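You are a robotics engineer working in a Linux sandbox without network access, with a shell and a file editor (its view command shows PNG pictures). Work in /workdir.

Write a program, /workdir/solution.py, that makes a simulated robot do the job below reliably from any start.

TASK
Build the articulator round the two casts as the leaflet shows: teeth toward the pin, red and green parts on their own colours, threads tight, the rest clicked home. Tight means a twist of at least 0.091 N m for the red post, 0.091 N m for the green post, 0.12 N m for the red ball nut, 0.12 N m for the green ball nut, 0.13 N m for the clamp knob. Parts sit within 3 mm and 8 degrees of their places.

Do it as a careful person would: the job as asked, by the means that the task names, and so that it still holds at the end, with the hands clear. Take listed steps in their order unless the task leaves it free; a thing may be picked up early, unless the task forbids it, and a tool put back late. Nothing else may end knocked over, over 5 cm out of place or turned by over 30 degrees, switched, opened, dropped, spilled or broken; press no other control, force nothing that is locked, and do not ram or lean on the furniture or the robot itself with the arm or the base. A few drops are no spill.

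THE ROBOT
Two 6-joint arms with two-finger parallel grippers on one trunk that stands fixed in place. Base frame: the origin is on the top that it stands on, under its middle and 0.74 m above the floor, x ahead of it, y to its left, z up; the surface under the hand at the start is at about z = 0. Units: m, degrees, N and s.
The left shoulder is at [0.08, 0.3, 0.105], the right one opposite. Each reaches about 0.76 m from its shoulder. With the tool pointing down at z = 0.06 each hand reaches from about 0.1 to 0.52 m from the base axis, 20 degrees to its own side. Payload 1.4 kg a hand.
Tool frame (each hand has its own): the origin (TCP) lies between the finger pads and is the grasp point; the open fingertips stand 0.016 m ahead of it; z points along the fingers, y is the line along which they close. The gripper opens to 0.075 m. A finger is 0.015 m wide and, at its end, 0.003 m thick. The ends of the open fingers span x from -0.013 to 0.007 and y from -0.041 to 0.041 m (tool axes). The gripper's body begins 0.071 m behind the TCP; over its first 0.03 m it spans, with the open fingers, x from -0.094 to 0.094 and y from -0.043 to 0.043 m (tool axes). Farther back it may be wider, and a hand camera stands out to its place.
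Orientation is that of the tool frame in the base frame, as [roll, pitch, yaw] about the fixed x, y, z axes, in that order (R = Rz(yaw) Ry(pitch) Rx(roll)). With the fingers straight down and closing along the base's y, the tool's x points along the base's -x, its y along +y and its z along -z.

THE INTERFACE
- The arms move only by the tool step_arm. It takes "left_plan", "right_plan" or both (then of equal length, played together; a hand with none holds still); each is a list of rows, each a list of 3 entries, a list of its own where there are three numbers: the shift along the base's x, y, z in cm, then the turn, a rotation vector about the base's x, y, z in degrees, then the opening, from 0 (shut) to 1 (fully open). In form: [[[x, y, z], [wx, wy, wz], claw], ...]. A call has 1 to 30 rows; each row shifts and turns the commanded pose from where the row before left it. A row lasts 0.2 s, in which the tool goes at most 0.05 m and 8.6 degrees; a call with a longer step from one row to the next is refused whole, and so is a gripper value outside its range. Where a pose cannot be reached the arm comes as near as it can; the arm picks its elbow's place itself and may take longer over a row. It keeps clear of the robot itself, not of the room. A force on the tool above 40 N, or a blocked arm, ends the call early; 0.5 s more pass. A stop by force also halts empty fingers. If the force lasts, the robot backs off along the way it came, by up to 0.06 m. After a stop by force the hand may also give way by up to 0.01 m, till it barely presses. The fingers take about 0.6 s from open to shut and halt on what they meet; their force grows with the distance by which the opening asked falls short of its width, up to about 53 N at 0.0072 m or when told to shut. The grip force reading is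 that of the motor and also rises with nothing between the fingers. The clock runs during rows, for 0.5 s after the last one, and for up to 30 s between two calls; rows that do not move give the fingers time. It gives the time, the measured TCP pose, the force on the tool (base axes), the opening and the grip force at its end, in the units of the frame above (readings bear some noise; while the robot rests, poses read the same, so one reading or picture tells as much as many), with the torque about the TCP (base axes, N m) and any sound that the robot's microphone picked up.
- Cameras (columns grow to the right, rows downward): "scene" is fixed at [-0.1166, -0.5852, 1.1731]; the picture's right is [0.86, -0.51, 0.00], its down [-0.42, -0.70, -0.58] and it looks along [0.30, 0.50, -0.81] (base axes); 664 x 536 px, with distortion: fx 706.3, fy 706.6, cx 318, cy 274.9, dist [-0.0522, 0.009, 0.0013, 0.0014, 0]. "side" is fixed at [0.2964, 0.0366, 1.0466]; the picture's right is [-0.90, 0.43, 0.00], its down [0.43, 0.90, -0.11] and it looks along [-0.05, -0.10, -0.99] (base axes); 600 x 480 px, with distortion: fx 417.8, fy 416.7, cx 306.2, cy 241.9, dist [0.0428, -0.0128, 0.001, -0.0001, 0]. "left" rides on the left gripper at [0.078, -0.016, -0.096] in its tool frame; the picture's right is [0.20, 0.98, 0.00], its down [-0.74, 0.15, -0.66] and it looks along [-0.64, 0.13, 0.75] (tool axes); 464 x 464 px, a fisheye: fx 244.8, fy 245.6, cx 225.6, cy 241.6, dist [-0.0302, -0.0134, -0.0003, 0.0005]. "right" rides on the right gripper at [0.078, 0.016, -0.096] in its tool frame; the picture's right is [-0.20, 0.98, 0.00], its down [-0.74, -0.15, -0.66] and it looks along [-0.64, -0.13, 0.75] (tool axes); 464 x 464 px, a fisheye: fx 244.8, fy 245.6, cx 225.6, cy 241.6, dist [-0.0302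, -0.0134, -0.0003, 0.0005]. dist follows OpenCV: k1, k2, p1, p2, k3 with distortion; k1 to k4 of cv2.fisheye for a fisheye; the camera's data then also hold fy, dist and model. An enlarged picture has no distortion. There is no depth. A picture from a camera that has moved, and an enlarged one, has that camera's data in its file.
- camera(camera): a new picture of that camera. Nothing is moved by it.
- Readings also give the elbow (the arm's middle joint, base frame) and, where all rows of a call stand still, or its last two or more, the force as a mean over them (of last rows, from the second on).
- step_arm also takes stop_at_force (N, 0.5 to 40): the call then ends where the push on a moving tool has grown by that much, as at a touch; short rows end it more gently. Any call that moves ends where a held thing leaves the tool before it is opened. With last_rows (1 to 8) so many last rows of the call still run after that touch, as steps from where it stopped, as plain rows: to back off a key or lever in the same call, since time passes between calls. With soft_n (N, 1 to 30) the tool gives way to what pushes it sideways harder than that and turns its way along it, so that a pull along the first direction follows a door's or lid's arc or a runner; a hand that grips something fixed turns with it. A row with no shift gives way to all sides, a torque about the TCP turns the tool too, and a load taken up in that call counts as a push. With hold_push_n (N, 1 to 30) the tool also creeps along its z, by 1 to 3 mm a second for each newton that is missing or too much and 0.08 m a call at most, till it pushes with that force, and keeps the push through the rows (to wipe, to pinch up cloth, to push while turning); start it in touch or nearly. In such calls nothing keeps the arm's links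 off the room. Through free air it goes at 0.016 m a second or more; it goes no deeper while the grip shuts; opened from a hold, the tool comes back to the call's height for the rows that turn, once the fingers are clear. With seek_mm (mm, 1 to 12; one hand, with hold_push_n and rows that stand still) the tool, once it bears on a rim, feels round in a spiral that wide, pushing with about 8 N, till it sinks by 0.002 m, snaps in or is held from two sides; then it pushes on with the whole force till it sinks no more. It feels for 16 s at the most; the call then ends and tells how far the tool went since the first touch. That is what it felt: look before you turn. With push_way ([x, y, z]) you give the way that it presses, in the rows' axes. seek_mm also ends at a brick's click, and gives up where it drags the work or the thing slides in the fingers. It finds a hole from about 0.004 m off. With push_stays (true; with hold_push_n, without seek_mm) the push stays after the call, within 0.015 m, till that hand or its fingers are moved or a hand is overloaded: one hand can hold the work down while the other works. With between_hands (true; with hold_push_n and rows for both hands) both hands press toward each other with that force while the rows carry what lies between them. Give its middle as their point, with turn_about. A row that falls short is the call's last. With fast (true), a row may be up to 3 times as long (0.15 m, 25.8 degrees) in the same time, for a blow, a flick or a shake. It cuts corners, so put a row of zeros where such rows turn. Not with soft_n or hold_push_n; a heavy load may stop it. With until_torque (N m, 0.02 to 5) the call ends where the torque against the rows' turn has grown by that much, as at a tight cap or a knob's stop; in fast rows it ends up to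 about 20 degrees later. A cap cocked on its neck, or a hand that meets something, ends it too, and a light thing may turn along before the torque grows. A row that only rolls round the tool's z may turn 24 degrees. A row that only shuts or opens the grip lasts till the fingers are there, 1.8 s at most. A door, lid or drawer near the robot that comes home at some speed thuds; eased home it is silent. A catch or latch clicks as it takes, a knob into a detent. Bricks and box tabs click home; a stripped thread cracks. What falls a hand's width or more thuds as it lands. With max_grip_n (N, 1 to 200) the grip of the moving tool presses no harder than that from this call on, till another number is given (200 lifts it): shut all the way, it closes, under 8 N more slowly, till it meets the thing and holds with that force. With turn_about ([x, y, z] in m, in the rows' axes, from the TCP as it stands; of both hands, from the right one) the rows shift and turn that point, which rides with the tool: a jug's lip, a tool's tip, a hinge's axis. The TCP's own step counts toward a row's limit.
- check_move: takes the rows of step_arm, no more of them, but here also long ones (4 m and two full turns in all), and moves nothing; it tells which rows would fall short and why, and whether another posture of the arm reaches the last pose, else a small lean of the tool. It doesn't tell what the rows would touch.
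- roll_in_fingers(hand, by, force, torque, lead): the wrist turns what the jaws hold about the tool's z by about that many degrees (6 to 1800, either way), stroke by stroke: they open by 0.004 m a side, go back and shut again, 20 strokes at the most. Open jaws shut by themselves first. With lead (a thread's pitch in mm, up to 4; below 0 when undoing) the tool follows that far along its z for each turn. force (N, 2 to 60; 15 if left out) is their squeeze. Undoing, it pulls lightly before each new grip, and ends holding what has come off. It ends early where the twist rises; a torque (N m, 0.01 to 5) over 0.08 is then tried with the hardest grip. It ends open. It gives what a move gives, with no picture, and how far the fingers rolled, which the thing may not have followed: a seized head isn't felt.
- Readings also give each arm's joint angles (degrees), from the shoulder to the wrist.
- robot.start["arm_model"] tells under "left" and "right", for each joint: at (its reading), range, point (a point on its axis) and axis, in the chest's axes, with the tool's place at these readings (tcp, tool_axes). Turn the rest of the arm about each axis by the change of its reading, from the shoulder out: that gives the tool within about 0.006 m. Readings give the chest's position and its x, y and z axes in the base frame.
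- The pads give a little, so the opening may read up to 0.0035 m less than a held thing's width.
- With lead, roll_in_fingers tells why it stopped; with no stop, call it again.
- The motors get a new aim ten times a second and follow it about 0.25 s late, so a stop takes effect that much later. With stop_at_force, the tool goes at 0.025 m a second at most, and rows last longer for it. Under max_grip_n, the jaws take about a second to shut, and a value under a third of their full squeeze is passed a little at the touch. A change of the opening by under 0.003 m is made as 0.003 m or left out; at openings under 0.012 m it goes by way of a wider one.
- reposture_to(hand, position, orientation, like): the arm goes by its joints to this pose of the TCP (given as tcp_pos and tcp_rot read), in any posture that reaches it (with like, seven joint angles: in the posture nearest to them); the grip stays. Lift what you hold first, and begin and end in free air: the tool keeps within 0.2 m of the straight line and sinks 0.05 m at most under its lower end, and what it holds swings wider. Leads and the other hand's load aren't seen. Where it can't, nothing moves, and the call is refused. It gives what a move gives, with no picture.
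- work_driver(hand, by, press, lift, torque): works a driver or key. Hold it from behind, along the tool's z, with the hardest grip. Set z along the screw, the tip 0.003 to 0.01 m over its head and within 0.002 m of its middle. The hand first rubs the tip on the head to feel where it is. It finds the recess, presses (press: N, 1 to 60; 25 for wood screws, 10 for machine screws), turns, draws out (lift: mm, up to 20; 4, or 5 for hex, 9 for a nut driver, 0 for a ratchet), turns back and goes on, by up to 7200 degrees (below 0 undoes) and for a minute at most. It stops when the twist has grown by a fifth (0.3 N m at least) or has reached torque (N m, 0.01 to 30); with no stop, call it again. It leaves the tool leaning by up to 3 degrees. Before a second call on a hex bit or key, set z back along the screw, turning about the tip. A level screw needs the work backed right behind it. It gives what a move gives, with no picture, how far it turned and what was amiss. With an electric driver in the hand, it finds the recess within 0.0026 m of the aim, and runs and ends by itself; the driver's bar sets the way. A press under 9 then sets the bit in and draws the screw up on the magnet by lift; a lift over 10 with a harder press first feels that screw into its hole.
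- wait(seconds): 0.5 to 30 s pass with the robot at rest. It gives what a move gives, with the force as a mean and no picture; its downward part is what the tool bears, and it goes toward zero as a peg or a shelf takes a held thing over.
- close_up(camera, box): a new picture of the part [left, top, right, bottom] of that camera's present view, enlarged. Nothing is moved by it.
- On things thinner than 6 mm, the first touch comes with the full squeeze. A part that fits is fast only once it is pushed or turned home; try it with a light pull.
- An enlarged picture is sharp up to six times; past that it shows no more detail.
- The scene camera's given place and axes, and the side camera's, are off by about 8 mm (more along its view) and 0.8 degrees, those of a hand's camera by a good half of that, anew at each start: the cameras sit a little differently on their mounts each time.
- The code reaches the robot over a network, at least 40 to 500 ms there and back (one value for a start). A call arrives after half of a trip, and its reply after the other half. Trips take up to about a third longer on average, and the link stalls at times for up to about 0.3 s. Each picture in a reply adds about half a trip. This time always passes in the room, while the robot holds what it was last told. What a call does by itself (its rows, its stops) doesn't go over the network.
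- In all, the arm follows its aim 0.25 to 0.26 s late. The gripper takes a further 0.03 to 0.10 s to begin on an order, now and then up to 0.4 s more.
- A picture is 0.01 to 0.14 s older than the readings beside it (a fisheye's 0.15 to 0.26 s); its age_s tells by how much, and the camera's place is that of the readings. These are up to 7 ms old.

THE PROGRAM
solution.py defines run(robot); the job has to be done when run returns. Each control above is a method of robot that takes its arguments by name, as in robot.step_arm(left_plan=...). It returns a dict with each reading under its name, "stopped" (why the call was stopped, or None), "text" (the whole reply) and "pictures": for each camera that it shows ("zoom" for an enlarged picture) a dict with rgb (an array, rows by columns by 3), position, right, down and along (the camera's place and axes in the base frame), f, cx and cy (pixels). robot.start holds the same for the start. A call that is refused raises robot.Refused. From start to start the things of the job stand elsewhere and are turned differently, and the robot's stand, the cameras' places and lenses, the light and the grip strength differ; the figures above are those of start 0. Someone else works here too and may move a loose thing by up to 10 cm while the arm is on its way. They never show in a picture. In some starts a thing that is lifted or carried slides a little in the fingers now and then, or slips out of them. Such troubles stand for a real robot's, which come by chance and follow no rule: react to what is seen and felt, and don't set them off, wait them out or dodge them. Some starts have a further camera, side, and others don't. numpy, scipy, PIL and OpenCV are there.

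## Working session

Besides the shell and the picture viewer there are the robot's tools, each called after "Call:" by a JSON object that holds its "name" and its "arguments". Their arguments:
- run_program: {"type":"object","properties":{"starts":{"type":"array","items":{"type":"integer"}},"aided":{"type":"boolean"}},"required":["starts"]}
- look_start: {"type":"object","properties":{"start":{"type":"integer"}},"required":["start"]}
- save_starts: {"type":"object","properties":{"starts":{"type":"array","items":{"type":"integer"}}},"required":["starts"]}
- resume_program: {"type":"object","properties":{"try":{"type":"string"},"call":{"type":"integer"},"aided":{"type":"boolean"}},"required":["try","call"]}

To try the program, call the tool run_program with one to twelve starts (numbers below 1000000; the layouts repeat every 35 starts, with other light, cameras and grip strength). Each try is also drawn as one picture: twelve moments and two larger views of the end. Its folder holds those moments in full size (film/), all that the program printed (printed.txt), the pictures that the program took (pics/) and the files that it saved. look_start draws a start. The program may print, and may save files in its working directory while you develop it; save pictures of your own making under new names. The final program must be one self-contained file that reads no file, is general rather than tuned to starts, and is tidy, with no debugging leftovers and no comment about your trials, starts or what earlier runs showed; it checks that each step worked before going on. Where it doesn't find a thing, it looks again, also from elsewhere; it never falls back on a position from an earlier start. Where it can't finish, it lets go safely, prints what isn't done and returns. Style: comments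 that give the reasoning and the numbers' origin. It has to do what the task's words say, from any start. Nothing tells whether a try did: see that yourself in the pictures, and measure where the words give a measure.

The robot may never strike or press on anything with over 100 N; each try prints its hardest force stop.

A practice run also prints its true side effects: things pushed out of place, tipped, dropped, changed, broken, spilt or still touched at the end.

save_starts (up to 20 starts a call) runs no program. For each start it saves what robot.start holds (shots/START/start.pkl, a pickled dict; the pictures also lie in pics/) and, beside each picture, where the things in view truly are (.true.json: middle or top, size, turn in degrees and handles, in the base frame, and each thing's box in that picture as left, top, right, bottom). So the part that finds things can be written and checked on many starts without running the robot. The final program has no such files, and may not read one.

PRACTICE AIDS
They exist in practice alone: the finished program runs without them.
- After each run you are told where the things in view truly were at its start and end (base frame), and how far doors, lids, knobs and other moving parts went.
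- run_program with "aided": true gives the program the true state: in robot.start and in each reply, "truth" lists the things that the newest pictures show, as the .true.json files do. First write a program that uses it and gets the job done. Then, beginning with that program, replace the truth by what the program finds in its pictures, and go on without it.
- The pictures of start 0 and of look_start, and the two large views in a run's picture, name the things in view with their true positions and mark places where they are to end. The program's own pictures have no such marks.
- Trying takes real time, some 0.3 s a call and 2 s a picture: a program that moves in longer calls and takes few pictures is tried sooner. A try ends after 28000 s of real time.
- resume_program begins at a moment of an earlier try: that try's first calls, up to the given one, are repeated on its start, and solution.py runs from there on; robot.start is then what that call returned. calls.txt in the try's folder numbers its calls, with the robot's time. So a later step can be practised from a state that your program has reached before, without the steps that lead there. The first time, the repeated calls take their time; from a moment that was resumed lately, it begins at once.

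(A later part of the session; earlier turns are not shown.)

```bash
cd /workdir; cat src/62_room* src/66_plan*
```

```text
# ======================================================================================
# What else is on the bench. Nothing is known of it but that it is not bare bench: wherever a camera
# sees bare bench, the line of sight is empty, and the rest of the room counts as taken.
# ======================================================================================

BENCH_EDGE = -0.05                                      # the bench begins just behind the arms' plates
TALLEST = 0.16                                          # of the other tools on it, by the scene pictures


def wide_parts(mask, area):
    """The faces of things are smooth too, but they are small and their edges cut them off."""
    mask = cv2.morphologyEx(mask, cv2.MORPH_OPEN, np.ones((3, 3)))
    _, labels, stats, _ = cv2.connectedComponentsWithStats(mask, connectivity=4)
    return mask * (stats[labels, cv2.CC_STAT_AREA] > area)


class Room:
    CELL, LEVEL, TOP = 4 * MM, 8 * MM, 0.4
    LOW, HIGH = np.array([-0.2, -0.95]), np.array([0.9, 0.95])

    def __init__(self):
        self.shape = tuple(((self.HIGH - self.LOW) / self.CELL).round().astype(int))
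        self.grid = (np.dstack(np.indices(self.shape)) + 0.5) * self.CELL + self.LOW
        self.levels = np.arange(0, self.TOP, self.LEVEL)
        self.glimpses, self.heights, self.taken, self.field = [], np.zeros(self.shape), np.zeros(self.shape, bool), None
        self.yields = np.zeros(self.shape, np.uint8)    # how often each cell has been made to give way
        self.foot = np.full(self.shape[1], np.inf)      # of the leaflets: its x for each cell along y

    def cells(self, points):
        return (points[..., :2] - self.LOW) / self.CELL - 0.5

    def glimpse(self, camera, rgb, blockers):
        """Keeps the smooth grey pixels of a whole picture, till the cameras are calibrated."""
        image = cv2.GaussianBlur(rgb.astype(np.float32) / np.float32(camera.neutral), (0, 0), 1.0)
        grey = image.mean(2)
        slope = cv2.magnitude(cv2.Sobel(image, -1, 1, 0), cv2.Sobel(image, -1, 0, 1)).max(2) / 8 / (grey + 25)
        bare = (slope < 0.02) & (np.ptp(image, axis=2) < 0.16 * (grey + 15)) & (grey > 0.2 * np.percentile(grey, 80))
        reading = camera.wrist and camera.wrist.reading
        self.glimpses.append((camera, reading, bare.astype(np.uint8), blockers))

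    def bare_ground(self, glimpse, bodies):
        """The eye of a glimpse, the cells in its view, and those where it saw bench or a known body."""
        camera, reading, bare, blockers = glimpse
        T = camera.mount.value
        if reading is not None:
            T = forward(camera.name, reading + camera.wrist.error(reading)) @ T
        eye = T[:3, 3]
        local = apply(inv(T), at_height(self.grid.reshape(-1, 2), 0)).reshape(*self.shape, 3)
        pixels = camera.pixels(local[..., :2] / np.maximum(local[..., 2:], 1e-3)).astype(np.float32)

        def shadow(points):
            return self.cells(eye + (points - eye) * eye[2] / np.maximum(eye[2] - points[:, 2:], 0.02))[:, ::-1]
        shown = (local[..., 2] > 0.3 * np.linalg.norm(local, axis=2)) & ((pixels > 0) & (pixels < camera.size)).all(2)
        shown = shown.astype(np.uint8)
        for sphere in blockers[blockers[:, 2] + blockers[:, 3] < eye[2]]:
            rim = sphere[:3] + at_height(circle(sphere[3], 8), 0) @ swing(Z, unit(sphere[:3] - eye)).T
            cv2.fillConvexPoly(shown, cv2.convexHull(shadow(rim).round().astype(np.int32)), 0)
        seen = shown & (cv2.remap(bare, pixels, None, cv2.INTER_NEAREST) | silhouette(shadow, bodies, self.shape, 2))
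        return eye, shown, wide_parts(seen, 0.02 / self.CELL ** 2)

    def carve(self, bodies):
        """Works out how high things may stand in each cell."""
        grounds = [self.bare_ground(glimpse, bodies) for glimpse in self.glimpses]
        shown, seen = (sum(ground[k].astype(float) for ground in grounds) for k in (1, 2))
        # The blank parts of a leaflet look like bench too, but in another place from each eye.
        x, y = np.moveaxis(self.grid, -1, 0)
        floor = wide_parts(np.uint8(seen >= np.maximum((0.3 + 0.22 * ramp(x, 0.36, 0.42)) * shown, 1)), 0.1 / self.CELL ** 2)
        votes = np.zeros((len(self.levels),) + self.shape, np.uint8)
        for eye, _, bare in grounds:
            for level, z in enumerate(self.levels[self.levels < 0.85 * eye[2]]):
                scale = 1 - z / eye[2]
                shrinking = np.c_[scale * np.eye(2), (1 - scale) * self.cells(eye)[::-1]]
                votes[level] += cv2.warpAffine(bare & floor, shrinking, self.shape[::-1], flags=cv2.INTER_NEAREST)
        empty = votes >= 2
        heights = np.where(empty.any(0), self.levels[empty.argmax(0)], self.TOP)
        # No line of sight passes over the leaflets at the back, behind whose foot no bench shows for
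        # 0.12 m. They lean away by 30 degrees or so, and are far wider than any gap in that foot.
        hidden = np.array([floor[row - 1] & ~floor[row:row + 30].any(0) for row in range(len(x))]) & (x > 0.37)
        self.foot = ndimage.grey_opening(np.where(hidden.any(0), x[hidden.argmax(0), 0], 0.6), 20)
        heights = np.where(x > self.foot - 0.01, np.maximum(2 * (x - self.foot - self.CELL), 0), np.minimum(heights, TALLEST))
        # Slivers are the shadows of known parts, and the robot's own stand has a shape of its own.
        self.taken = cv2.morphologyEx(np.uint8(heights > 0), cv2.MORPH_OPEN, np.ones((3, 3))) > 0
        stand = (x < 0) | (np.hypot(x, y) < 0.09) | (x < 0.125) & (np.abs(np.abs(y) - 0.3) < 0.125)
        self.heights = np.where(x < 0.125, np.minimum(heights, 0.03), heights) * (self.taken & ~stand)
        self.forget(bodies)

    def on_leaflet(self, T):
        """What seems to lie there is only a picture of a part."""
        return T[0, 3] > 0.04 + np.interp(T[1, 3], self.grid[0, :, 1], self.foot)

    def outline(self, bodies, margin):
        return silhouette(lambda points: self.cells(points)[:, ::-1], bodies, self.shape, margin)

    def forget(self, parts):
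        """Takes known parts and their shadows off the map, and works out the distances from the rest."""
        known = self.outline(parts, 1) & (self.heights < 0.07) | self.outline(parts, 3) & (self.heights < 0.02)
        self.heights[known], self.taken[known] = 0, False
        flat = np.array([cv2.distanceTransform((self.heights <= z).astype(np.uint8), cv2.DIST_L2, 5) for z in self.levels])
        squares = (np.minimum(flat, 25) * self.CELL) ** 2
        for level in range(len(flat) - 1, 0, -1):
            for drop in range(2, min(level, 12) + 1):
                np.minimum(squares[level], squares[level - drop] + ((drop - 1) * self.LEVEL) ** 2, out=squares[level])
            np.minimum(squares[level], squares[level - 1], out=squares[level])
        self.field = np.sqrt(squares).astype(np.float16)

    def give_way(self, point):
        """Blur and shadows make things seem up to 20 mm bigger; this takes 8 mm off those near a point."""
        near = (np.linalg.norm(self.grid - point[:2], axis=2) < 0.2) & (self.yields < 3)
        self.yields += near
        self.heights[near] = ndimage.grey_erosion(self.heights, 5)[near]
        self.forget([])

    def distance(self, points):
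        if self.field is None:
            return points[..., 2]
        cells = self.cells(points).round().astype(int).clip(0, np.subtract(self.shape, 1))
        level = (points[..., 2] / self.LEVEL).round().astype(int).clip(0, len(self.field) - 1)
        return np.minimum(points[..., 2], self.field[level, cells[..., 0], cells[..., 1]])


# ======================================================================================
# Planning: which hand takes a part and how, where it is set down if it has to change hands or be
# turned over, and which way the arm goes. Prices are in units of "somewhat awkward".
# ======================================================================================

FINGER_PLAY = 5 * MM                                    # between an open finger and the part
SWEEP_PLAY = 5 * MM                                     # more opening, for swinging back round a part
DRAW = 0.035                                            # straight up, this frees the guide pin from its sleeve
SHORT = 4 * MM                                          # the last aiming is done this far above a touch
REGRIP = 4.0                                            # the price of setting a part down on the way

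Move = namedtuple("Move", "arm take width place final")  # take: the grip; place: the part's pose after it


def opening_for(width):
    return np.minimum(width + 2 * FINGER_PLAY, FULL_OPENING)


def leans(grips):
    return np.arccos(-grips.pose[:, 2, 2].clip(-1, 1))


def spun(part, T):
    """The poses that look the same as T. The first of a round part has its y level."""
    first = math.atan2(T[2, 1], T[2, 0]) if part.spins == ROUND else 0.0
    return T @ pose(rotation=rot(np.outer(first + np.arange(part.spins) * 2 * math.pi / part.spins, Z)))


def tool_prices(bench, arm, part, places, grips, widths, lift, exact=True):
    """The price of each of the grips on a part that has the pose of the same number; the hand must
    also be able to rise by lift. Unless exact, nothing but the bench top counts as in the way."""
    tools = places @ grips
    prices = np.full(len(tools), np.inf)
    keep = np.flatnonzero(tools[:, 2, 2] < -0.25)
    q = inverse(arm.side, tools[keep])
    room = np.minimum(arm.room(q), arm.room(inverse(arm.side, shifted(tools[keep], Z * lift))))
    keep, q, room = (array[room > 2 * DEG] for array in (keep, q, room))
    local = finger_spheres(opening_for(widths[keep]))
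    fingers, hand = placed(tools[keep], local), placed(tools[keep], hand_spheres(arm.side))
    low, bulk = ((spheres[..., 2] - spheres[..., 3]).min(-1) for spheres in (fingers, hand))
    fine = (low > 0.8 * MM) & (bulk > 3 * MM)
    keep, q, room, local, fingers, bulk = (array[fine] for array in (keep, q, room, local, fingers, bulk))
    if not len(keep):
        return prices
    tilt = np.arccos(-tools[keep, 2, 2].clip(-1, 1))
    reach = np.linalg.norm((tools[keep, :3, 3] - ARM_BASE[arm.side])[:, :2], axis=1)
    price = (tilt / (45 * DEG)) ** 2 + 2 * ramp(room, 12 * DEG, 2 * DEG) ** 2 + (np.abs(reach - 0.3) / 0.2) ** 2
    price += 0.3 * (q[:, 4] / (45 * DEG)) ** 2 + 3 * ramp(arm.from_shunned(q), 35 * DEG, 10 * DEG)
    if exact:
        touch = bench.clearance(fingers, [part])
        beside = np.min([bench.clearance(fingers + (0, 0, rise, 0), [part]) for rise in (0.005, 0.02, 0.04)], 0)
        own = apply(grips[keep], local[..., :3])
        own = (part.shape.distance(own.reshape(-1, 3)).reshape(own.shape[:2]) - local[..., 3]).min(1)
        things, robot = bench.arm_clearances(arm, q, fingers, bench.robot_besides(arm, arm.partner.parking), [part])
        bulk = np.minimum(things, robot - SELF_GAP * (part.cramped < 2))
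        price += 3 * ramp(beside, 6 * MM, 0) ** 2 + 8 * ramp(robot, SHYNESS + CAP, SELF_GAP)
        price[(np.minimum(touch, beside) < 0.6 * MM) | (own < FINGER_PLAY - 1.5 * MM) | (bulk < 3 * MM)] = np.inf
    prices[keep] = price + 3 * ramp(bulk, CAP, 0) ** 2
    return prices


def grip_prices(bench, part, T, lift, wanted=None, exact=True):
    """For each arm and each grip on a part at T: the price, and the pose like T that it is had at."""
    places, grips = spun(part, T), part.grips
    prices = np.full((len(bench.arms), len(places), len(grips.pose)), np.inf)
    for number, arm in enumerate(bench.arms):
        asked = np.ones(prices.shape[1:], bool) if wanted is None else np.tile(wanted[number], (len(places), 1))
        # The pads must close on the part's sides at about the same height.
        asked &= np.abs(places[:, 2, :3] @ grips.pose[:, :3, 1].T) < (0.2 if part.spins == ROUND else 0.75)
        spin, grip = np.nonzero(asked)
        if len(spin) and np.linalg.norm(T[:2, 3] - ARM_BASE[arm.side][:2]) < 0.75:
            prices[number, spin, grip] = tool_prices(bench, arm, part, places[spin], grips.pose[grip],
                                                     grips.width[grip], lift, exact)
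    return prices.min(1), places[prices.argmin(1)]


def price_when_due(bench, part, T):
    """The price of taking a part from T once all the parts before it are built in."""
    earlier = [(other, other.parent, other.value) for other in bench.parts[:bench.parts.index(part)] if not other.home]
    for other, _, _ in earlier:
        other.parent, other.value, other.home = bench.frame, other.seat, True
    price = grip_prices(bench, part, T, DRAW)[0].min()
    for other, parent, value in earlier:
        other.parent, other.value, other.home = parent, value, False
    return price


def gets_hemmed_in(bench, part):
    """Whether the articulator, as it grows, will make a part much harder to take than it is now."""
    later = price_when_due(bench, part, part.T)
    return later > REGRIP and later >= grip_prices(bench, part, part.T, DRAW)[0].min() + REGRIP


def free_places(bench, part):
    """Poses in which a part can be set down on bare bench, each with the price of its being cramped."""
    room = bench.room
    taken = room.taken | room.outline(bench.located([part]), 0)
    free = cv2.distanceTransform((~taken).astype(np.uint8), cv2.DIST_L2, 5) * room.CELL

    def free_at(points):
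        cells = room.cells(points).round().astype(int).clip(0, np.subtract(room.shape, 1))
        return free[cells[..., 0], cells[..., 1]]
    spots = at_height(np.mgrid[0.08:0.45:0.012, -0.55:0.55:0.012].reshape(2, -1).T, 0)
    worth = np.minimum(free_at(spots), part.shape.radius + 0.035) - 0.06 * np.hypot(spots[:, 0] - 0.24, spots[:, 1])
    places = []
    for _ in range(7):
        spot = spots[worth.argmax()]
        worth[np.linalg.norm(spots - spot, axis=1) < 0.07] = -1
        for up, price in part.layings:
            turns = 1 if abs(up[2]) > 0.999 and part.spins == ROUND else 8
            for T in shifted(part.resting(up, np.arange(turns) * 2 * math.pi / turns), spot):
                gap = free_at(apply(T, part.shape.spheres[:, :3])).min()
                if gap > 0.012:
                    places.append((T, price + 2 * ramp(gap, 0.035, 0.012)))
    return places


def plan_move(bench, part, seat):
    """The first move of the cheapest way to bring a part to its seat, or without a seat just out of the
    way; None if there is none."""
    grips = part.grips
    start, start_poses = grip_prices(bench, part, part.T, DRAW)
    start = start + grips.price

    def move(total, poses, final):
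        arm, grip = np.unravel_index(total.argmin(), total.shape)
        return Move(bench.arms[arm], inv(part.T) @ start_poses[arm, grip] @ grips.pose[grip], grips.width[grip],
                    poses[arm, grip] @ grips.pose[grip], final)
    if np.isinf(start.min()):
        return None
    goal = np.full(start.shape, np.inf)
    if seat is not None:
        goal, goal_poses = grip_prices(bench, part, seat, part.travel + SHORT)
        # A leaning hand sees the seat badly, and its soft wrist cannot push straight down.
        goal += (leans(grips) / (22 * DEG)) ** 2
        direct = start + goal
        if direct.min() <= start.min() + (goal + grips.price).min() + REGRIP:
            return move(direct, goal_poses, True) if np.isfinite(direct.min()) else None
    # Each free place is first priced roughly, and exactly once it comes out as the best first stop.
    places = free_places(bench, part)
    stops = np.array([grip_prices(bench, part, T, DRAW, exact=False)[0] + price for T, price in places])
    exact = {}
    while len(places):
        ahead, onward = goal, np.zeros(len(places))
        for _ in range(3 if seat is not None else 0):
            onward = (stops + ahead + grips.price).min((1, 2)) + REGRIP
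            ahead = np.minimum(goal, (stops + onward[:, None, None]).min(0))
        totals = (start + stops).min((1, 2)) + onward
        best = totals.argmin()
        if totals[best] >= (start + goal).min():
            break
        if best in exact:
            return move(start + stops[best], exact[best], False)
        T, price = places[best]
        prices, exact[best] = grip_prices(bench, part, T, DRAW)
        stops[best] = prices + price + (price_when_due(bench, part, T) if seat is None else 0)
    return move(start + goal, goal_poses, True) if np.isfinite((start + goal).min()) else None


def plan_push(bench, part):
    """The arm, and the most upright tool pose that has the shut fingertips on top of a mounted part."""
    spins, tips = np.meshgrid(np.arange(ROUND) * 2 * math.pi / ROUND, np.arange(-30, 31, 7.5) * DEG)
    axes = rot(np.outer(spins, Z)) @ rot(np.outer(tips, Y)) @ TOOL_DOWN
    pushes = pose(part.shape.high[2] * Z - axes @ TIP, axes)
    prices = np.array([tool_prices(bench, arm, part, part.T[None], shifted(pushes, Z * (SHORT + 2 * MM)),
                                   np.full(len(pushes), -2 * FINGER_PLAY), SHORT) for arm in bench.arms])
    arm, number = np.unravel_index((prices + (tips.ravel() / (10 * DEG)) ** 2).argmin(), prices.shape)
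    if np.isinf(prices.min()):
        raise Setback(f"no hand can push the {part.name}")
    return bench.arms[arm], pushes[number]


def drawn_up(q, lean, wrist):
    """The same bearing with the forearm rising a little, so that the hand is 0.2 m or more up."""
    return np.array([q[0], lean * DEG, (69 - lean) * DEG, wrist * DEG, 0, q[5]])


def plan_route(bench, arm, goal, needed=True):
    """A joint path to the goal that keeps clear of everything, by way of drawn-up postures if need be.
    Where the goal is needed, a path with less room to spare will do."""
    start = arm.wrist.q
    routes = [(start, goal)]
    for lean, wrist in itertools.product((-30, -10, 15), (80, 45)):
        first, last = drawn_up(start, lean, wrist), drawn_up(goal, lean, wrist)
        routes += [(start, (first + last) / 2, goal), (start, first, goal), (start, last, goal), (start, first, last, goal)]
    for rise in (0.04, 0.09):
        first, last = (inverse_leaning(arm.side, shifted(forward(arm.side, q), Z * rise)) for q in (start, goal))
        if arm.room(np.array([first, last])).min() > 0:
            middle = drawn_up((start + goal) / 2, -10, 60)
            routes += [(start, first, last, goal), (start, first, middle, last, goal), (start, last, goal),
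                       (start, first, goal)]
    routes.sort(key=lambda route: np.linalg.norm(np.diff(route, axis=0), axis=1).sum())
    # Where none of these will do, as between the other arm and the articulator, one picked at random may.
    for scatter in np.random.default_rng(0).normal(0, 18 * DEG, (25 * needed, 2, 6)):
        first, last = np.clip((start, goal) + scatter, JOINT_LOW + 10 * DEG, JOINT_HIGH - 10 * DEG)
        routes += [(start, first, drawn_up(goal, -20, 60), goal), (start, drawn_up(start, -20, 60), last, goal),
                   (start, first, last, goal)]
    best, least = None, -np.inf
    for stations in routes:
        path = joint_line(*stations)
        gaps = bench.moving_clearances(arm, path)
        # The ends are as close to things as they are; from there the gap has to widen.
        tips = forward(arm.side, path)[:, :3, 3]
        due = [gaps[:, [end]] - 3 * MM + 0.15 * np.linalg.norm(tips - tips[end], axis=1) for end in (0, -1)]
        spare = (gaps - np.minimum(np.minimum(*due), CAP - 2 * MM)).min()
        if spare >= 0:
            return path
        if needed and spare > least and gaps[0].min() > min(gaps[0, 0], gaps[0, -1], 6 * MM) - 2 * MM:
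            best, least = path, spare
    if best is None:
        raise Setback("there is no free way for the arm")
    return best


def edges_shown(bench, arm, q, part, spheres):
    """How much of the edges near the foot of a part, and of what carries it, an arm's camera would see."""
    tool = forward(arm.side, q)
    view = View(np.zeros((8, 8, 3)), 800, (0, 0), Node(tool @ arm.camera.mount.value), 1.0)
    view.blockers = np.vstack([spheres, placed(tool, PALM_SPHERES)])
    # The fingers are taken as 6 mm more and less open too, since the hand stops only near its goal.
    bodies = [body for body in bench.bodies() if body not in arm.fingers] + [
        Body(body.shape, tool @ shifted(body.value, Y * shift)) for body in arm.fingers for shift in (-6 * MM, 6 * MM)]
    amounts = []
    for body in (part, part.on):
        edges = Edges(view, body, list(dict.fromkeys(bodies + [body])), 12.0, everywhere=True)
        nearness = np.exp(-np.linalg.norm(apply(body.T, edges.points) - part.T[:3, 3], axis=1) / 0.06)
        amounts.append(edges.due @ nearness / edges.scale)
    return amounts


def plan_viewpoint(bench, arm, part, other_sight, later):
    """The way to a new posture from which an arm's camera sees the foot of a part and its seat as much across
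    another line of sight as may be, clear of the spheres that the other arm will fill later. Or None."""
    def clear_of_other(q):
        bulk = [arm.ends(q), placed(forward(arm.side, q), hand_spheres(arm.side)), link_spheres(arm.side, q)]
        return gap_between(np.concatenate(bulk, 1), later)
    foot = part.T[:3, 3]
    bearing = math.atan2(*(foot - ARM_BASE[arm.side])[1::-1])
    q = np.random.default_rng(0).uniform((-55, -50, 40, -75, -65, -105), (55, 75, 168, 80, 65, 105), (20000, 6)) * DEG
    q[:, 0] += bearing
    cameras = forward(arm.side, q) @ arm.camera.mount.value
    eyes = cameras[:, :3, 3]
    distance, sights = np.linalg.norm(foot - eyes, axis=1), unit(foot - eyes)
    # Enlarged six times, a pixel is 0.7 mrad; nearer than 0.2 m the shapes' own errors matter more.
    doubt = np.hypot(distance, 0.2) / (np.linalg.norm(np.cross(sights, other_sight), axis=1) + 0.05)
    doubt *= 1 + 2 * (sights[:, 2] + 0.35) ** 2         # heights show best from 20 degrees over the level
    doubt[((sights * cameras[:, :3, 2]).sum(1) < math.cos(35 * DEG)) | (distance < 0.13) | (arm.room(q) < 5 * DEG)
          | (np.linalg.norm(eyes - arm.camera.T[:3, 3], axis=1) < 0.08)] = np.inf
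    best = np.argsort(doubt)[:min(800, np.isfinite(doubt).sum())]
    if len(best):
        best = best[(clear_of_other(q[best]) > 0.055) & (bench.moving_clearances(arm, q[best]).min(0) > 0.017)][:90]
    if not len(best):
        return None
    spheres = bench.robot_besides(arm, arm.partner.wrist.q)
    shown = np.array([edges_shown(bench, arm, q[k], part, spheres) for k in best])
    shown = shown / (shown.max(0) + 1e-9) + (0.01, 0.2)
    free = np.array([(bench.room.distance(np.linspace(eyes[k], foot, 40)[:-6]) > 0).all() for k in best])
    best = best[np.argsort(doubt[best] / (shown[:, 0] * np.sqrt(shown[:, 1]) * (0.1 + free)))]
    for k, needed in [(k, False) for k in best[:12]] + [(k, True) for k in best[:4]]:
        with contextlib.suppress(Setback):
            path = plan_route(bench, arm, q[k], needed)
            if clear_of_other(path).min() > 0.035:      # so that the way back stays open too
                return path
    return None


def plan_putting_down(bench, arm):
    """The move that sets down what an arm holds, in the grip that it has. If the part has slid, the
    fingertips may stand out below it, and it has to drop by that much."""
    part, free = arm.load, free_places(bench, arm.load)
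    for drop, exact in ((2 * MM, True), (8 * MM, True), (8 * MM, False), (20 * MM, False)):
        options = []
        for T, price in free:
            places = shifted(spun(part, T), Z * drop)
            grips = np.tile(inv(part.value), (len(places), 1, 1))
            prices = tool_prices(bench, arm, part, places, grips, np.full(len(places), arm.held_width + 4 * MM), DRAW, exact)
            options.append((price + prices.min(), places[prices.argmin()] @ grips[0]))
        price, place = min(options, key=lambda option: option[0], default=(np.inf, None))
        if np.isfinite(price):
            return Move(arm, inv(part.value), arm.held_width, place, False)
    raise Setback(f"there is no room to put the {part.name} down")


def plan_strokes(bench, part, seat):
    """The arm, width and tool poses of the longest sweep that turns a seated part clockwise."""
    grips, best = part.grips, None
    upright = np.flatnonzero(leans(grips) < 16 * DEG)
    places = seat @ pose(rotation=rot(np.outer(-np.arange(72) * 5 * DEG, Z)))
    for arm, grip in itertools.product(bench.arms, upright):
        many = np.tile(grips.pose[grip], (72, 1, 1))
        prices = tool_prices(bench, arm, part, places, many, np.full(72, grips.width[grip] + SWEEP_PLAY), 2 * MM)
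        first = np.argmax(prices)                       # joint 6 cannot make a whole turn, so there is a gap
        runs, count = ndimage.label(np.roll(prices, -first) < 4.5)
        for number in range(1, count + 1):
            spins = (np.flatnonzero(runs == number) + first) % 72
            spins = spins[max(0, len(spins) - 41) // 2:][:41]
            worth = len(spins) / 12 - prices[spins].mean() - grips.price[grip] - 8.5 * leans(grips)[grip]
            if len(spins) > 5 and (best is None or worth > best[0]):
                best = worth, arm, grips.width[grip], places[spins] @ grips.pose[grip]
    if best is None:
        raise Setback("no hand can turn the " + part.name)
    return best[1:]
```

```bash
cd /workdir; cat src/70_hands* src/80_job*
```

```text
# ======================================================================================
# Handling parts. Every touch is aimed by a picture that shows the hand and the part together.
# ======================================================================================

STANDOFF = 0.035                                        # from where a part or a seat is first looked at
PAD_GIVE = 4.5 * MM                                     # the task allows the pads 3.5 mm
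# A held part may slide, mostly along the pads and round the line of closing (tool axes).
SLIDE = np.array([2 * MM, 0.3 * MM, 2 * MM, 0.6 * DEG, 4 * DEG, 0.6 * DEG])


def twin_near(part, T, like):
    """Of the poses that look the same as T, the one that is nearest to another."""
    turn, step = yaw_of(inv(T) @ like), 2 * math.pi / part.spins
    return T @ pose(rotation=rot(Z * (turn if part.spins == ROUND else round(turn / step) * step)))


def top_of(part):
    return apply(part.T, part.shape.hull)[:, 2].max()


class Hands:
    def __init__(self, bench):
        self.bench, self.belief = bench, bench.belief

    def check_load(self, arm):
        part = arm.load
        if part is not None and arm.width < arm.held_width - PAD_GIVE:
            self.let_go(arm)
            part.score = 0.0
            raise Setback(f"the {part.name} is not in the fingers")

    def go(self, arm, path, **options):
        done = arm.follow(path, **options)
        self.check_load(arm)
        if not done:
            reached = np.linalg.norm(path - arm.wrist.q, axis=1).argmin()
            arm.shunned.append(path[min(reached + 4, len(path) - 1)])
            raise Setback("the arm was stopped")

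    def rise(self, arm, height):
        self.go(arm, arm.line_to(shifted(arm.wrist.T, Z * height)), speed=0.012)

    def descend(self, arm, T):
        """Lines the tool up over a pose before it goes down to it."""
        over = shifted(T, Z * max(arm.wrist.T[2, 3] - T[2, 3], 0))
        if np.linalg.norm(difference(over, arm.wrist.T)[:2]) > 4 * MM and over[2, 3] > T[2, 3] + 3 * MM:
            self.go(arm, arm.line_to(over), speed=0.008)
        self.go(arm, arm.line_to(T), speed=0.008)

    def park(self, arm):
        if np.abs(arm.wrist.q - arm.parking).max() > 6 * DEG:
            self.go(arm, plan_route(self.bench, arm, arm.parking))

    def travel(self, arm, q):
        if not arm.room(q) > -2 * DEG:
            raise Setback("the arm does not reach")
        self.park(arm.partner)
        self.go(arm, plan_route(self.bench, arm, q))

    @staticmethod
    def above(arm, part, T):
        """The posture straight above a tool pose in which the fingertips are clear of a part."""
        return inverse_leaning(arm.side, shifted(T, Z * max(top_of(part) + 0.012 - apply(T, TIP)[2], STANDOFF)))

    def see(self, camera, groups, points, margin=0.012):
        """Fits each group to a new picture of the points. Tells for each whether it was found."""
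        view = self.bench.look(camera, points, margin)
        # The fingers' width vouches for a held part, so less of its edges will do.
        least = [0.7 * FOUND if isinstance(group[0].parent, Wrist) else FOUND for group in groups]
        return [view is not None and (self.bench.observe(view, group, share) or 0) >= share
                for group, share in zip(groups, least)]

    def see_part(self, arm, part):
        doubt = math.sqrt(np.trace(self.belief.doubt(part, arm.camera)[:3, :3]))
        return self.see(arm.camera, [[part]], apply(part.T, part.shape.hull), 0.008 + 2 * doubt)[0]

    def see_load(self, arm):
        for scale in (1, 3):
            self.belief.loosen(arm.load, scale * SLIDE)
            if self.see_part(arm, arm.load):
                return
        raise Setback(f"the {arm.load.name} cannot be made out in the fingers")

    def close_in(self, arm, goal, point, watch, tolerance, radius):
        """Stops just above the tool pose goal(), and sets the other joints so that joint 2 alone will bring
        a point (tool axes) and all within a radius of it there. Returns the angle for joint 2."""
        self.descend(arm, shifted(goal(), Z * SHORT))
        for tries_left in range(4, -1, -1):
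            watch()
            here, there = apply(arm.wrist.T, point), apply(goal(), point)
            turns = arm.fine_turns(here, there - here, difference(goal(), arm.wrist.T)[5])
            others = turns * (1, 0, 1, 1, 1, 1)
            step = arm.point_jacobian(here) @ others
            if not tries_left or np.linalg.norm(step[:2]) + abs(step[5]) * radius < tolerance:
                break
            if np.linalg.norm(step[:3]) > 6 * MM:
                self.descend(arm, shifted(goal(), Z * SHORT))
            else:
                if here[2] + min(step[2], 0) - there[2] < 1.5 * MM:
                    others[1] = turns[1] + SHORT / arm.point_jacobian(here)[2, 1]
                arm.creep(others)
        return turns[1]

    def approach(self, move, part):
        """Goes above a part and looks at it. Tells whether the move that was planned still suits."""
        arm, before = move.arm, part.T
        arm.opening = float(opening_for(move.width))
        self.travel(arm, self.above(arm, part, part.T @ move.take))
        self.bench.allow_for_nudge(part)
        if not self.see_part(arm, part):
            part.score = 0.0
            part.duds.append(part.T[:3, 3])
            raise Setback(f"the {part.name} is not where it was")
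        self.bench.reconsider(arm.camera, part)
        self.bench.rest_on_support(part)
        if part.spins == ROUND:                         # pictures tell nothing of its spin
            part.value = twin_near(part, part.T, before)
        step = difference(part.T @ move.take, before @ move.take)
        return np.linalg.norm(step[:3]) < 7 * MM and np.linalg.norm(step[3:]) < 8 * DEG

    def pick(self, move, part):
        arm = move.arm
        angle = self.close_in(arm, lambda: part.T @ move.take, TIP, lambda: self.see_part(arm, part), 0.9 * MM, 0.01)
        arm.creep(angle * np.eye(6)[1])
        arm.set_grip(0, max_grip_n=200)
        arm.load, arm.held_width, part.turned, part.cramped = part, move.width, 0.0, 0
        self.belief.hand_over(part, arm.wrist)
        # Closing centres the part and squares it to the pads; it hardly moves it along them.
        self.belief.loosen(part, [1 * MM, 3 * MM, 0.7 * MM, 2 * DEG, 1.5 * DEG, 2 * DEG])
        self.check_load(arm)
        if arm.width > move.width + 3 * MM:
            self.let_go(arm)
            raise Setback(f"the fingers have not closed on the {part.name}")
        if part.spins == ROUND:
            site, line = apply(part.T, part.shape.middle * Z), arm.wrist.T[:3, 1]
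            self.belief.state(part, site, line, (arm.wrist.T[:3, 3] - site) @ line, 0.7 * MM, arm.wrist)
        self.rise(arm, DRAW + 5 * MM)
        self.see_load(arm)

    def let_go(self, arm, parent=None):
        part, arm.load = arm.load, None
        arm.set_grip(opening_for(arm.held_width))
        self.belief.hand_over(part, parent)
        self.belief.loosen(part, np.repeat([1.5 * MM, 2 * DEG], 3))

    def withdraw(self, arm, part):
        self.rise(arm, max(top_of(part) + 0.012 - apply(arm.wrist.T, TIP)[2], 0.03))

    def set_down(self, move, part):
        arm, place = move.arm, move.place @ inv(move.take)
        self.travel(arm, inverse_leaning(arm.side, shifted(move.place, Z * STANDOFF)))
        self.belief.loosen(part, SLIDE)
        self.see_part(arm, part)
        self.descend(arm, shifted(twin_near(part, place, part.T) @ inv(part.value), Z * SHORT))
        corners, tips = apply(part.T, part.shape.hull), placed(arm.wrist.T, finger_spheres(arm.width))
        drop = min(corners[:, 2].min(), (tips[:, 2] - tips[:, 3]).min()) + 1 * MM
        arm.sink(-drop / arm.point_jacobian(corners.mean(0))[2, 1])
        arm.relax()
        self.let_go(arm)
        self.withdraw(arm, part)
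        self.belief.loosen(part, np.repeat([4 * MM, 5 * DEG], 3))
        if not self.see_part(arm, part):
            part.score = 0.0
            raise Setback(f"the {part.name} has not stayed where it was put")
        self.bench.rest_on_support(part)


# ======================================================================================
# The job.
# ======================================================================================

ATTEMPTS = 10


def vantage(arm, point):
    """A posture high over the bench, from which the hand's camera looks down at a point."""
    way = point - ARM_BASE[arm.side]
    return drawn_up((math.atan2(way[1], way[0]), 0, 0, 0, 0, 0), np.interp(np.hypot(*way[:2]), (0.2, 0.45), (-32, 15)), 83)


class Job(Fitter):
    def __init__(self, robot):
        super().__init__(Bench(robot))
        self.move = None                                # the one that was begun last

    def look_over(self, camera, tile, parts=None, thorough=False):
        view = self.bench.look(camera, np.vstack([tile + square_around(TILE - 0.01), tile + 0.1 * Z]))
        if view is not None:
            self.bench.recheck(view)
            self.bench.search(view, tile, parts or self.bench.missing(), thorough)

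    def survey(self):
        bench = self.bench
        for arm in bench.arms:
            tips = [(FINGER_FRONT * MM, way * (arm.width / 2 + out), z) for way in (-1, 1)
                    for out, z in ((0, 0.016), (0.016, -0.035))]
            self.see(arm.camera, [arm.fingers], apply(arm.wrist.T, tips))
            arm.follow(joint_line(arm.wrist.q, drawn_up(arm.wrist.q, 15, 83), arm.parking))
        tiles = sorted(TILES, key=lambda tile: np.hypot(1.5 * (tile[0] - 0.3), tile[1]))
        for camera in bench.fixed[::-1]:
            bench.glimpse(camera)
            for tile in tiles:
                if camera.sees(tile):
                    self.look_over(camera, tile)
        for arm in bench.arms:
            own = [tile for tile in TILES if tile[1] * ARM_BASE[arm.side][1] > 0
                   and np.linalg.norm((tile - ARM_BASE[arm.side])[:2]) > 0.12]
            for tile in sorted(own, key=lambda tile: -vantage(arm, tile)[0] * ARM_BASE[arm.side][1]):
                arm.follow(joint_line(arm.wrist.q, vantage(arm, tile)))
                self.look_over(arm.camera, tile)
                bench.glimpse(arm.camera)
            arm.follow(joint_line(arm.wrist.q, arm.parking))
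        bench.turn_rack()
        bench.room.carve(bench.located())
        for part in bench.located():
            part.score *= not bench.room.on_leaflet(part.T)
        bench.frame.home = True

    def find(self, part):
        """Seeks a part that is not where it was: nearby first, and in its usual ways of lying first."""
        bench = self.bench
        near = part.T[:3, 3] * (1, 1, 0)
        tiles = [near] + sorted(TILES, key=lambda tile: np.linalg.norm(tile - near))
        for count, thorough in ((5, False), (7, True), (len(tiles), False), (len(tiles), True)):
            for tile in tiles[:count]:
                arm = bench.arms[int(tile[1] < 0)]
                if np.linalg.norm((tile - ARM_BASE[arm.side])[:2]) < 0.15:
                    arm = arm.partner
                self.travel(arm, vantage(arm, tile))
                for camera in [arm.camera, *bench.fixed]:
                    if part.score < SURE and camera.sees(tile):
                        self.look_over(camera, tile, [part], thorough)
                if part.score >= SURE:
                    break
            if part.score >= (LIKELY if thorough else SURE):
                bench.reconsider(arm.camera, part)
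                return bench.room.forget([part])
        raise Setback(f"the {part.name} is nowhere to be seen")

    def find_articulator(self):
        """What has been built so far hides the lower frame, so it is sought as one thing."""
        bench, shape = self.bench, Shape()
        for part in bench.assembly():
            shape.include(part.shape, part.seat[:3, 3])
        whole = Part("articulator", shape.finish(), BLUE, (0, 0, 0))
        whole.value = bench.frame.value
        self.find(whole)
        bench.frame.value, bench.frame.score = whole.value, whole.score
        self.belief.add(bench.frame, free_spread(whole.T, 5 * MM, 0.5 * MM))
        bench.room.forget(bench.assembly())

    def carry(self, part, seat):
        """Picks a part up, and sets it down again unless the hold suits its seat. Tells whether a hold is
        possible at all."""
        move = plan_move(self.bench, part, seat)
        if move is not None:
            self.move = move
            if self.approach(move, part):
                self.pick(move, part)
                if not move.final:
                    self.set_down(move, part)
        return move is not None

    def fetch(self, part, early=False):
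        """Gets a part into a hold that suits its seat, first clearing away what lies on or against it.
        If it is early for that, the part is only seen to lie where it can be taken later."""
        bench = self.bench
        for _ in range(12):
            if part.score < LIKELY:
                self.find(part)
            if early and not gets_hemmed_in(bench, part):
                return
            riders = bench.touching(bench.frame, -3 * MM * Z, 0) + bench.touching(part, -3 * MM * Z, 0)
            if (any(self.carry(other, None) for other in riders if other is not part)
                    or self.carry(part, None if early else seat_of(part))):
                if self.move.arm.load is part:
                    return
            elif part.cramped < 2 or not any(self.carry(other, None) for other in bench.touching(part, 0, 0.03)):
                if part.cramped == 3:
                    part.score *= early                 # perhaps it does not lie as it seemed to
                    part.duds.append(part.T[:3, 3])
                    raise Setback(f"no hand can take the {part.name}")
                part.cramped += 1
                bench.room.give_way(part.T[:3, 3])
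        raise Setback(f"the {part.name} cannot be brought into a hold that suits")

    def make_room(self):
        """Moves parts that lie close to the lower frame while the hands can still reach across it."""
        for part in self.bench.parts[3:]:
            if part.score >= LIKELY and np.linalg.norm((part.T - self.bench.frame.T)[:2, 3]) < 0.25:
                try:
                    self.fetch(part, early=True)
                except Setback:
                    self.finish()
        self.finish()

    def install(self, part):
        bench, cameras = self.bench, None
        if bench.frame.score < LIKELY:
            self.find_articulator()
        if part.parent is not bench.frame:
            if not isinstance(part.parent, Wrist):
                self.fetch(part)
            cameras = self.mate(self.move, part)
        arm = self.move.arm
        # A click is proof enough, and so is a part that the fingers have felt at its seat in two strokes.
        if not (part.clicked or part.turned > 1.5 * FIRM_STROKE):
            self.check_seat(arm, part, SEATED if part.loose else part.travel, cameras)
        self.park(arm.partner)
        if part.thread:
            self.tighten(part)
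        elif not part.loose:
            for _ in range(2):
                arm = arm if part.clicked else self.push_home(part)
            if not part.clicked:                        # if it is down, it has been clicked home unheard
                self.check_seat(arm, part, 1.5 * MM)
                self.park(arm.partner)
        bench.settle(part)
        part.home = True

    def clear_hands(self, keep=None):
        """Gets the hands away from whatever they are at, and empties them of all but one part."""
        bench = self.bench
        for arm in bench.arms:
            arm.relax()
            if arm.load is not None and on_pegs(arm.load):
                self.let_go(arm, bench.frame)
            # Whatever the fingers are round, or have put a part into, straight up is the way out.
            for _ in range(3):
                if bench.moving_clearances(arm, arm.wrist.q[None])[0, 0] < 0.012:
                    with contextlib.suppress(Setback):
                        self.rise(arm, 0.025)
        for arm in sorted(bench.arms, key=lambda arm: bool(self.move and arm is self.move.arm)):
            if arm.load not in (None, keep):
                self.set_down(plan_putting_down(bench, arm), arm.load)
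            if arm.load is None:
                self.park(arm)

    def persist(self, part):
        for arm in self.bench.arms:
            arm.shunned.clear()
        for attempt in range(ATTEMPTS):
            try:
                if attempt:
                    self.clear_hands(keep=part if attempt % 2 and self.move and self.move.final else None)
                return self.install(part)
            except Setback as setback:
                print(f"{part.name}, attempt {attempt + 1}: {setback}")
                for arm in self.bench.arms:             # so that it is done in another way the next time
                    if np.abs(arm.wrist.q - arm.parking).max() > 20 * DEG:
                        arm.shunned.append(arm.wrist.q)
        raise Setback(f"the {part.name} could not be fitted")

    def finish(self):
        for _ in range(3):
            with contextlib.suppress(Setback):
                return self.clear_hands()


def run(robot):
    job = Job(robot)
    try:
        job.survey()
        job.make_room()
        for part in job.bench.parts[1:]:
            job.persist(part)
    except Setback as setback:
        print("Given up:", setback)
    job.finish()
    left = [part.name for part in job.bench.parts[1:] if not part.home]
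    print("Not done: " + ", ".join(left) if left else "The articulator is built.")
```

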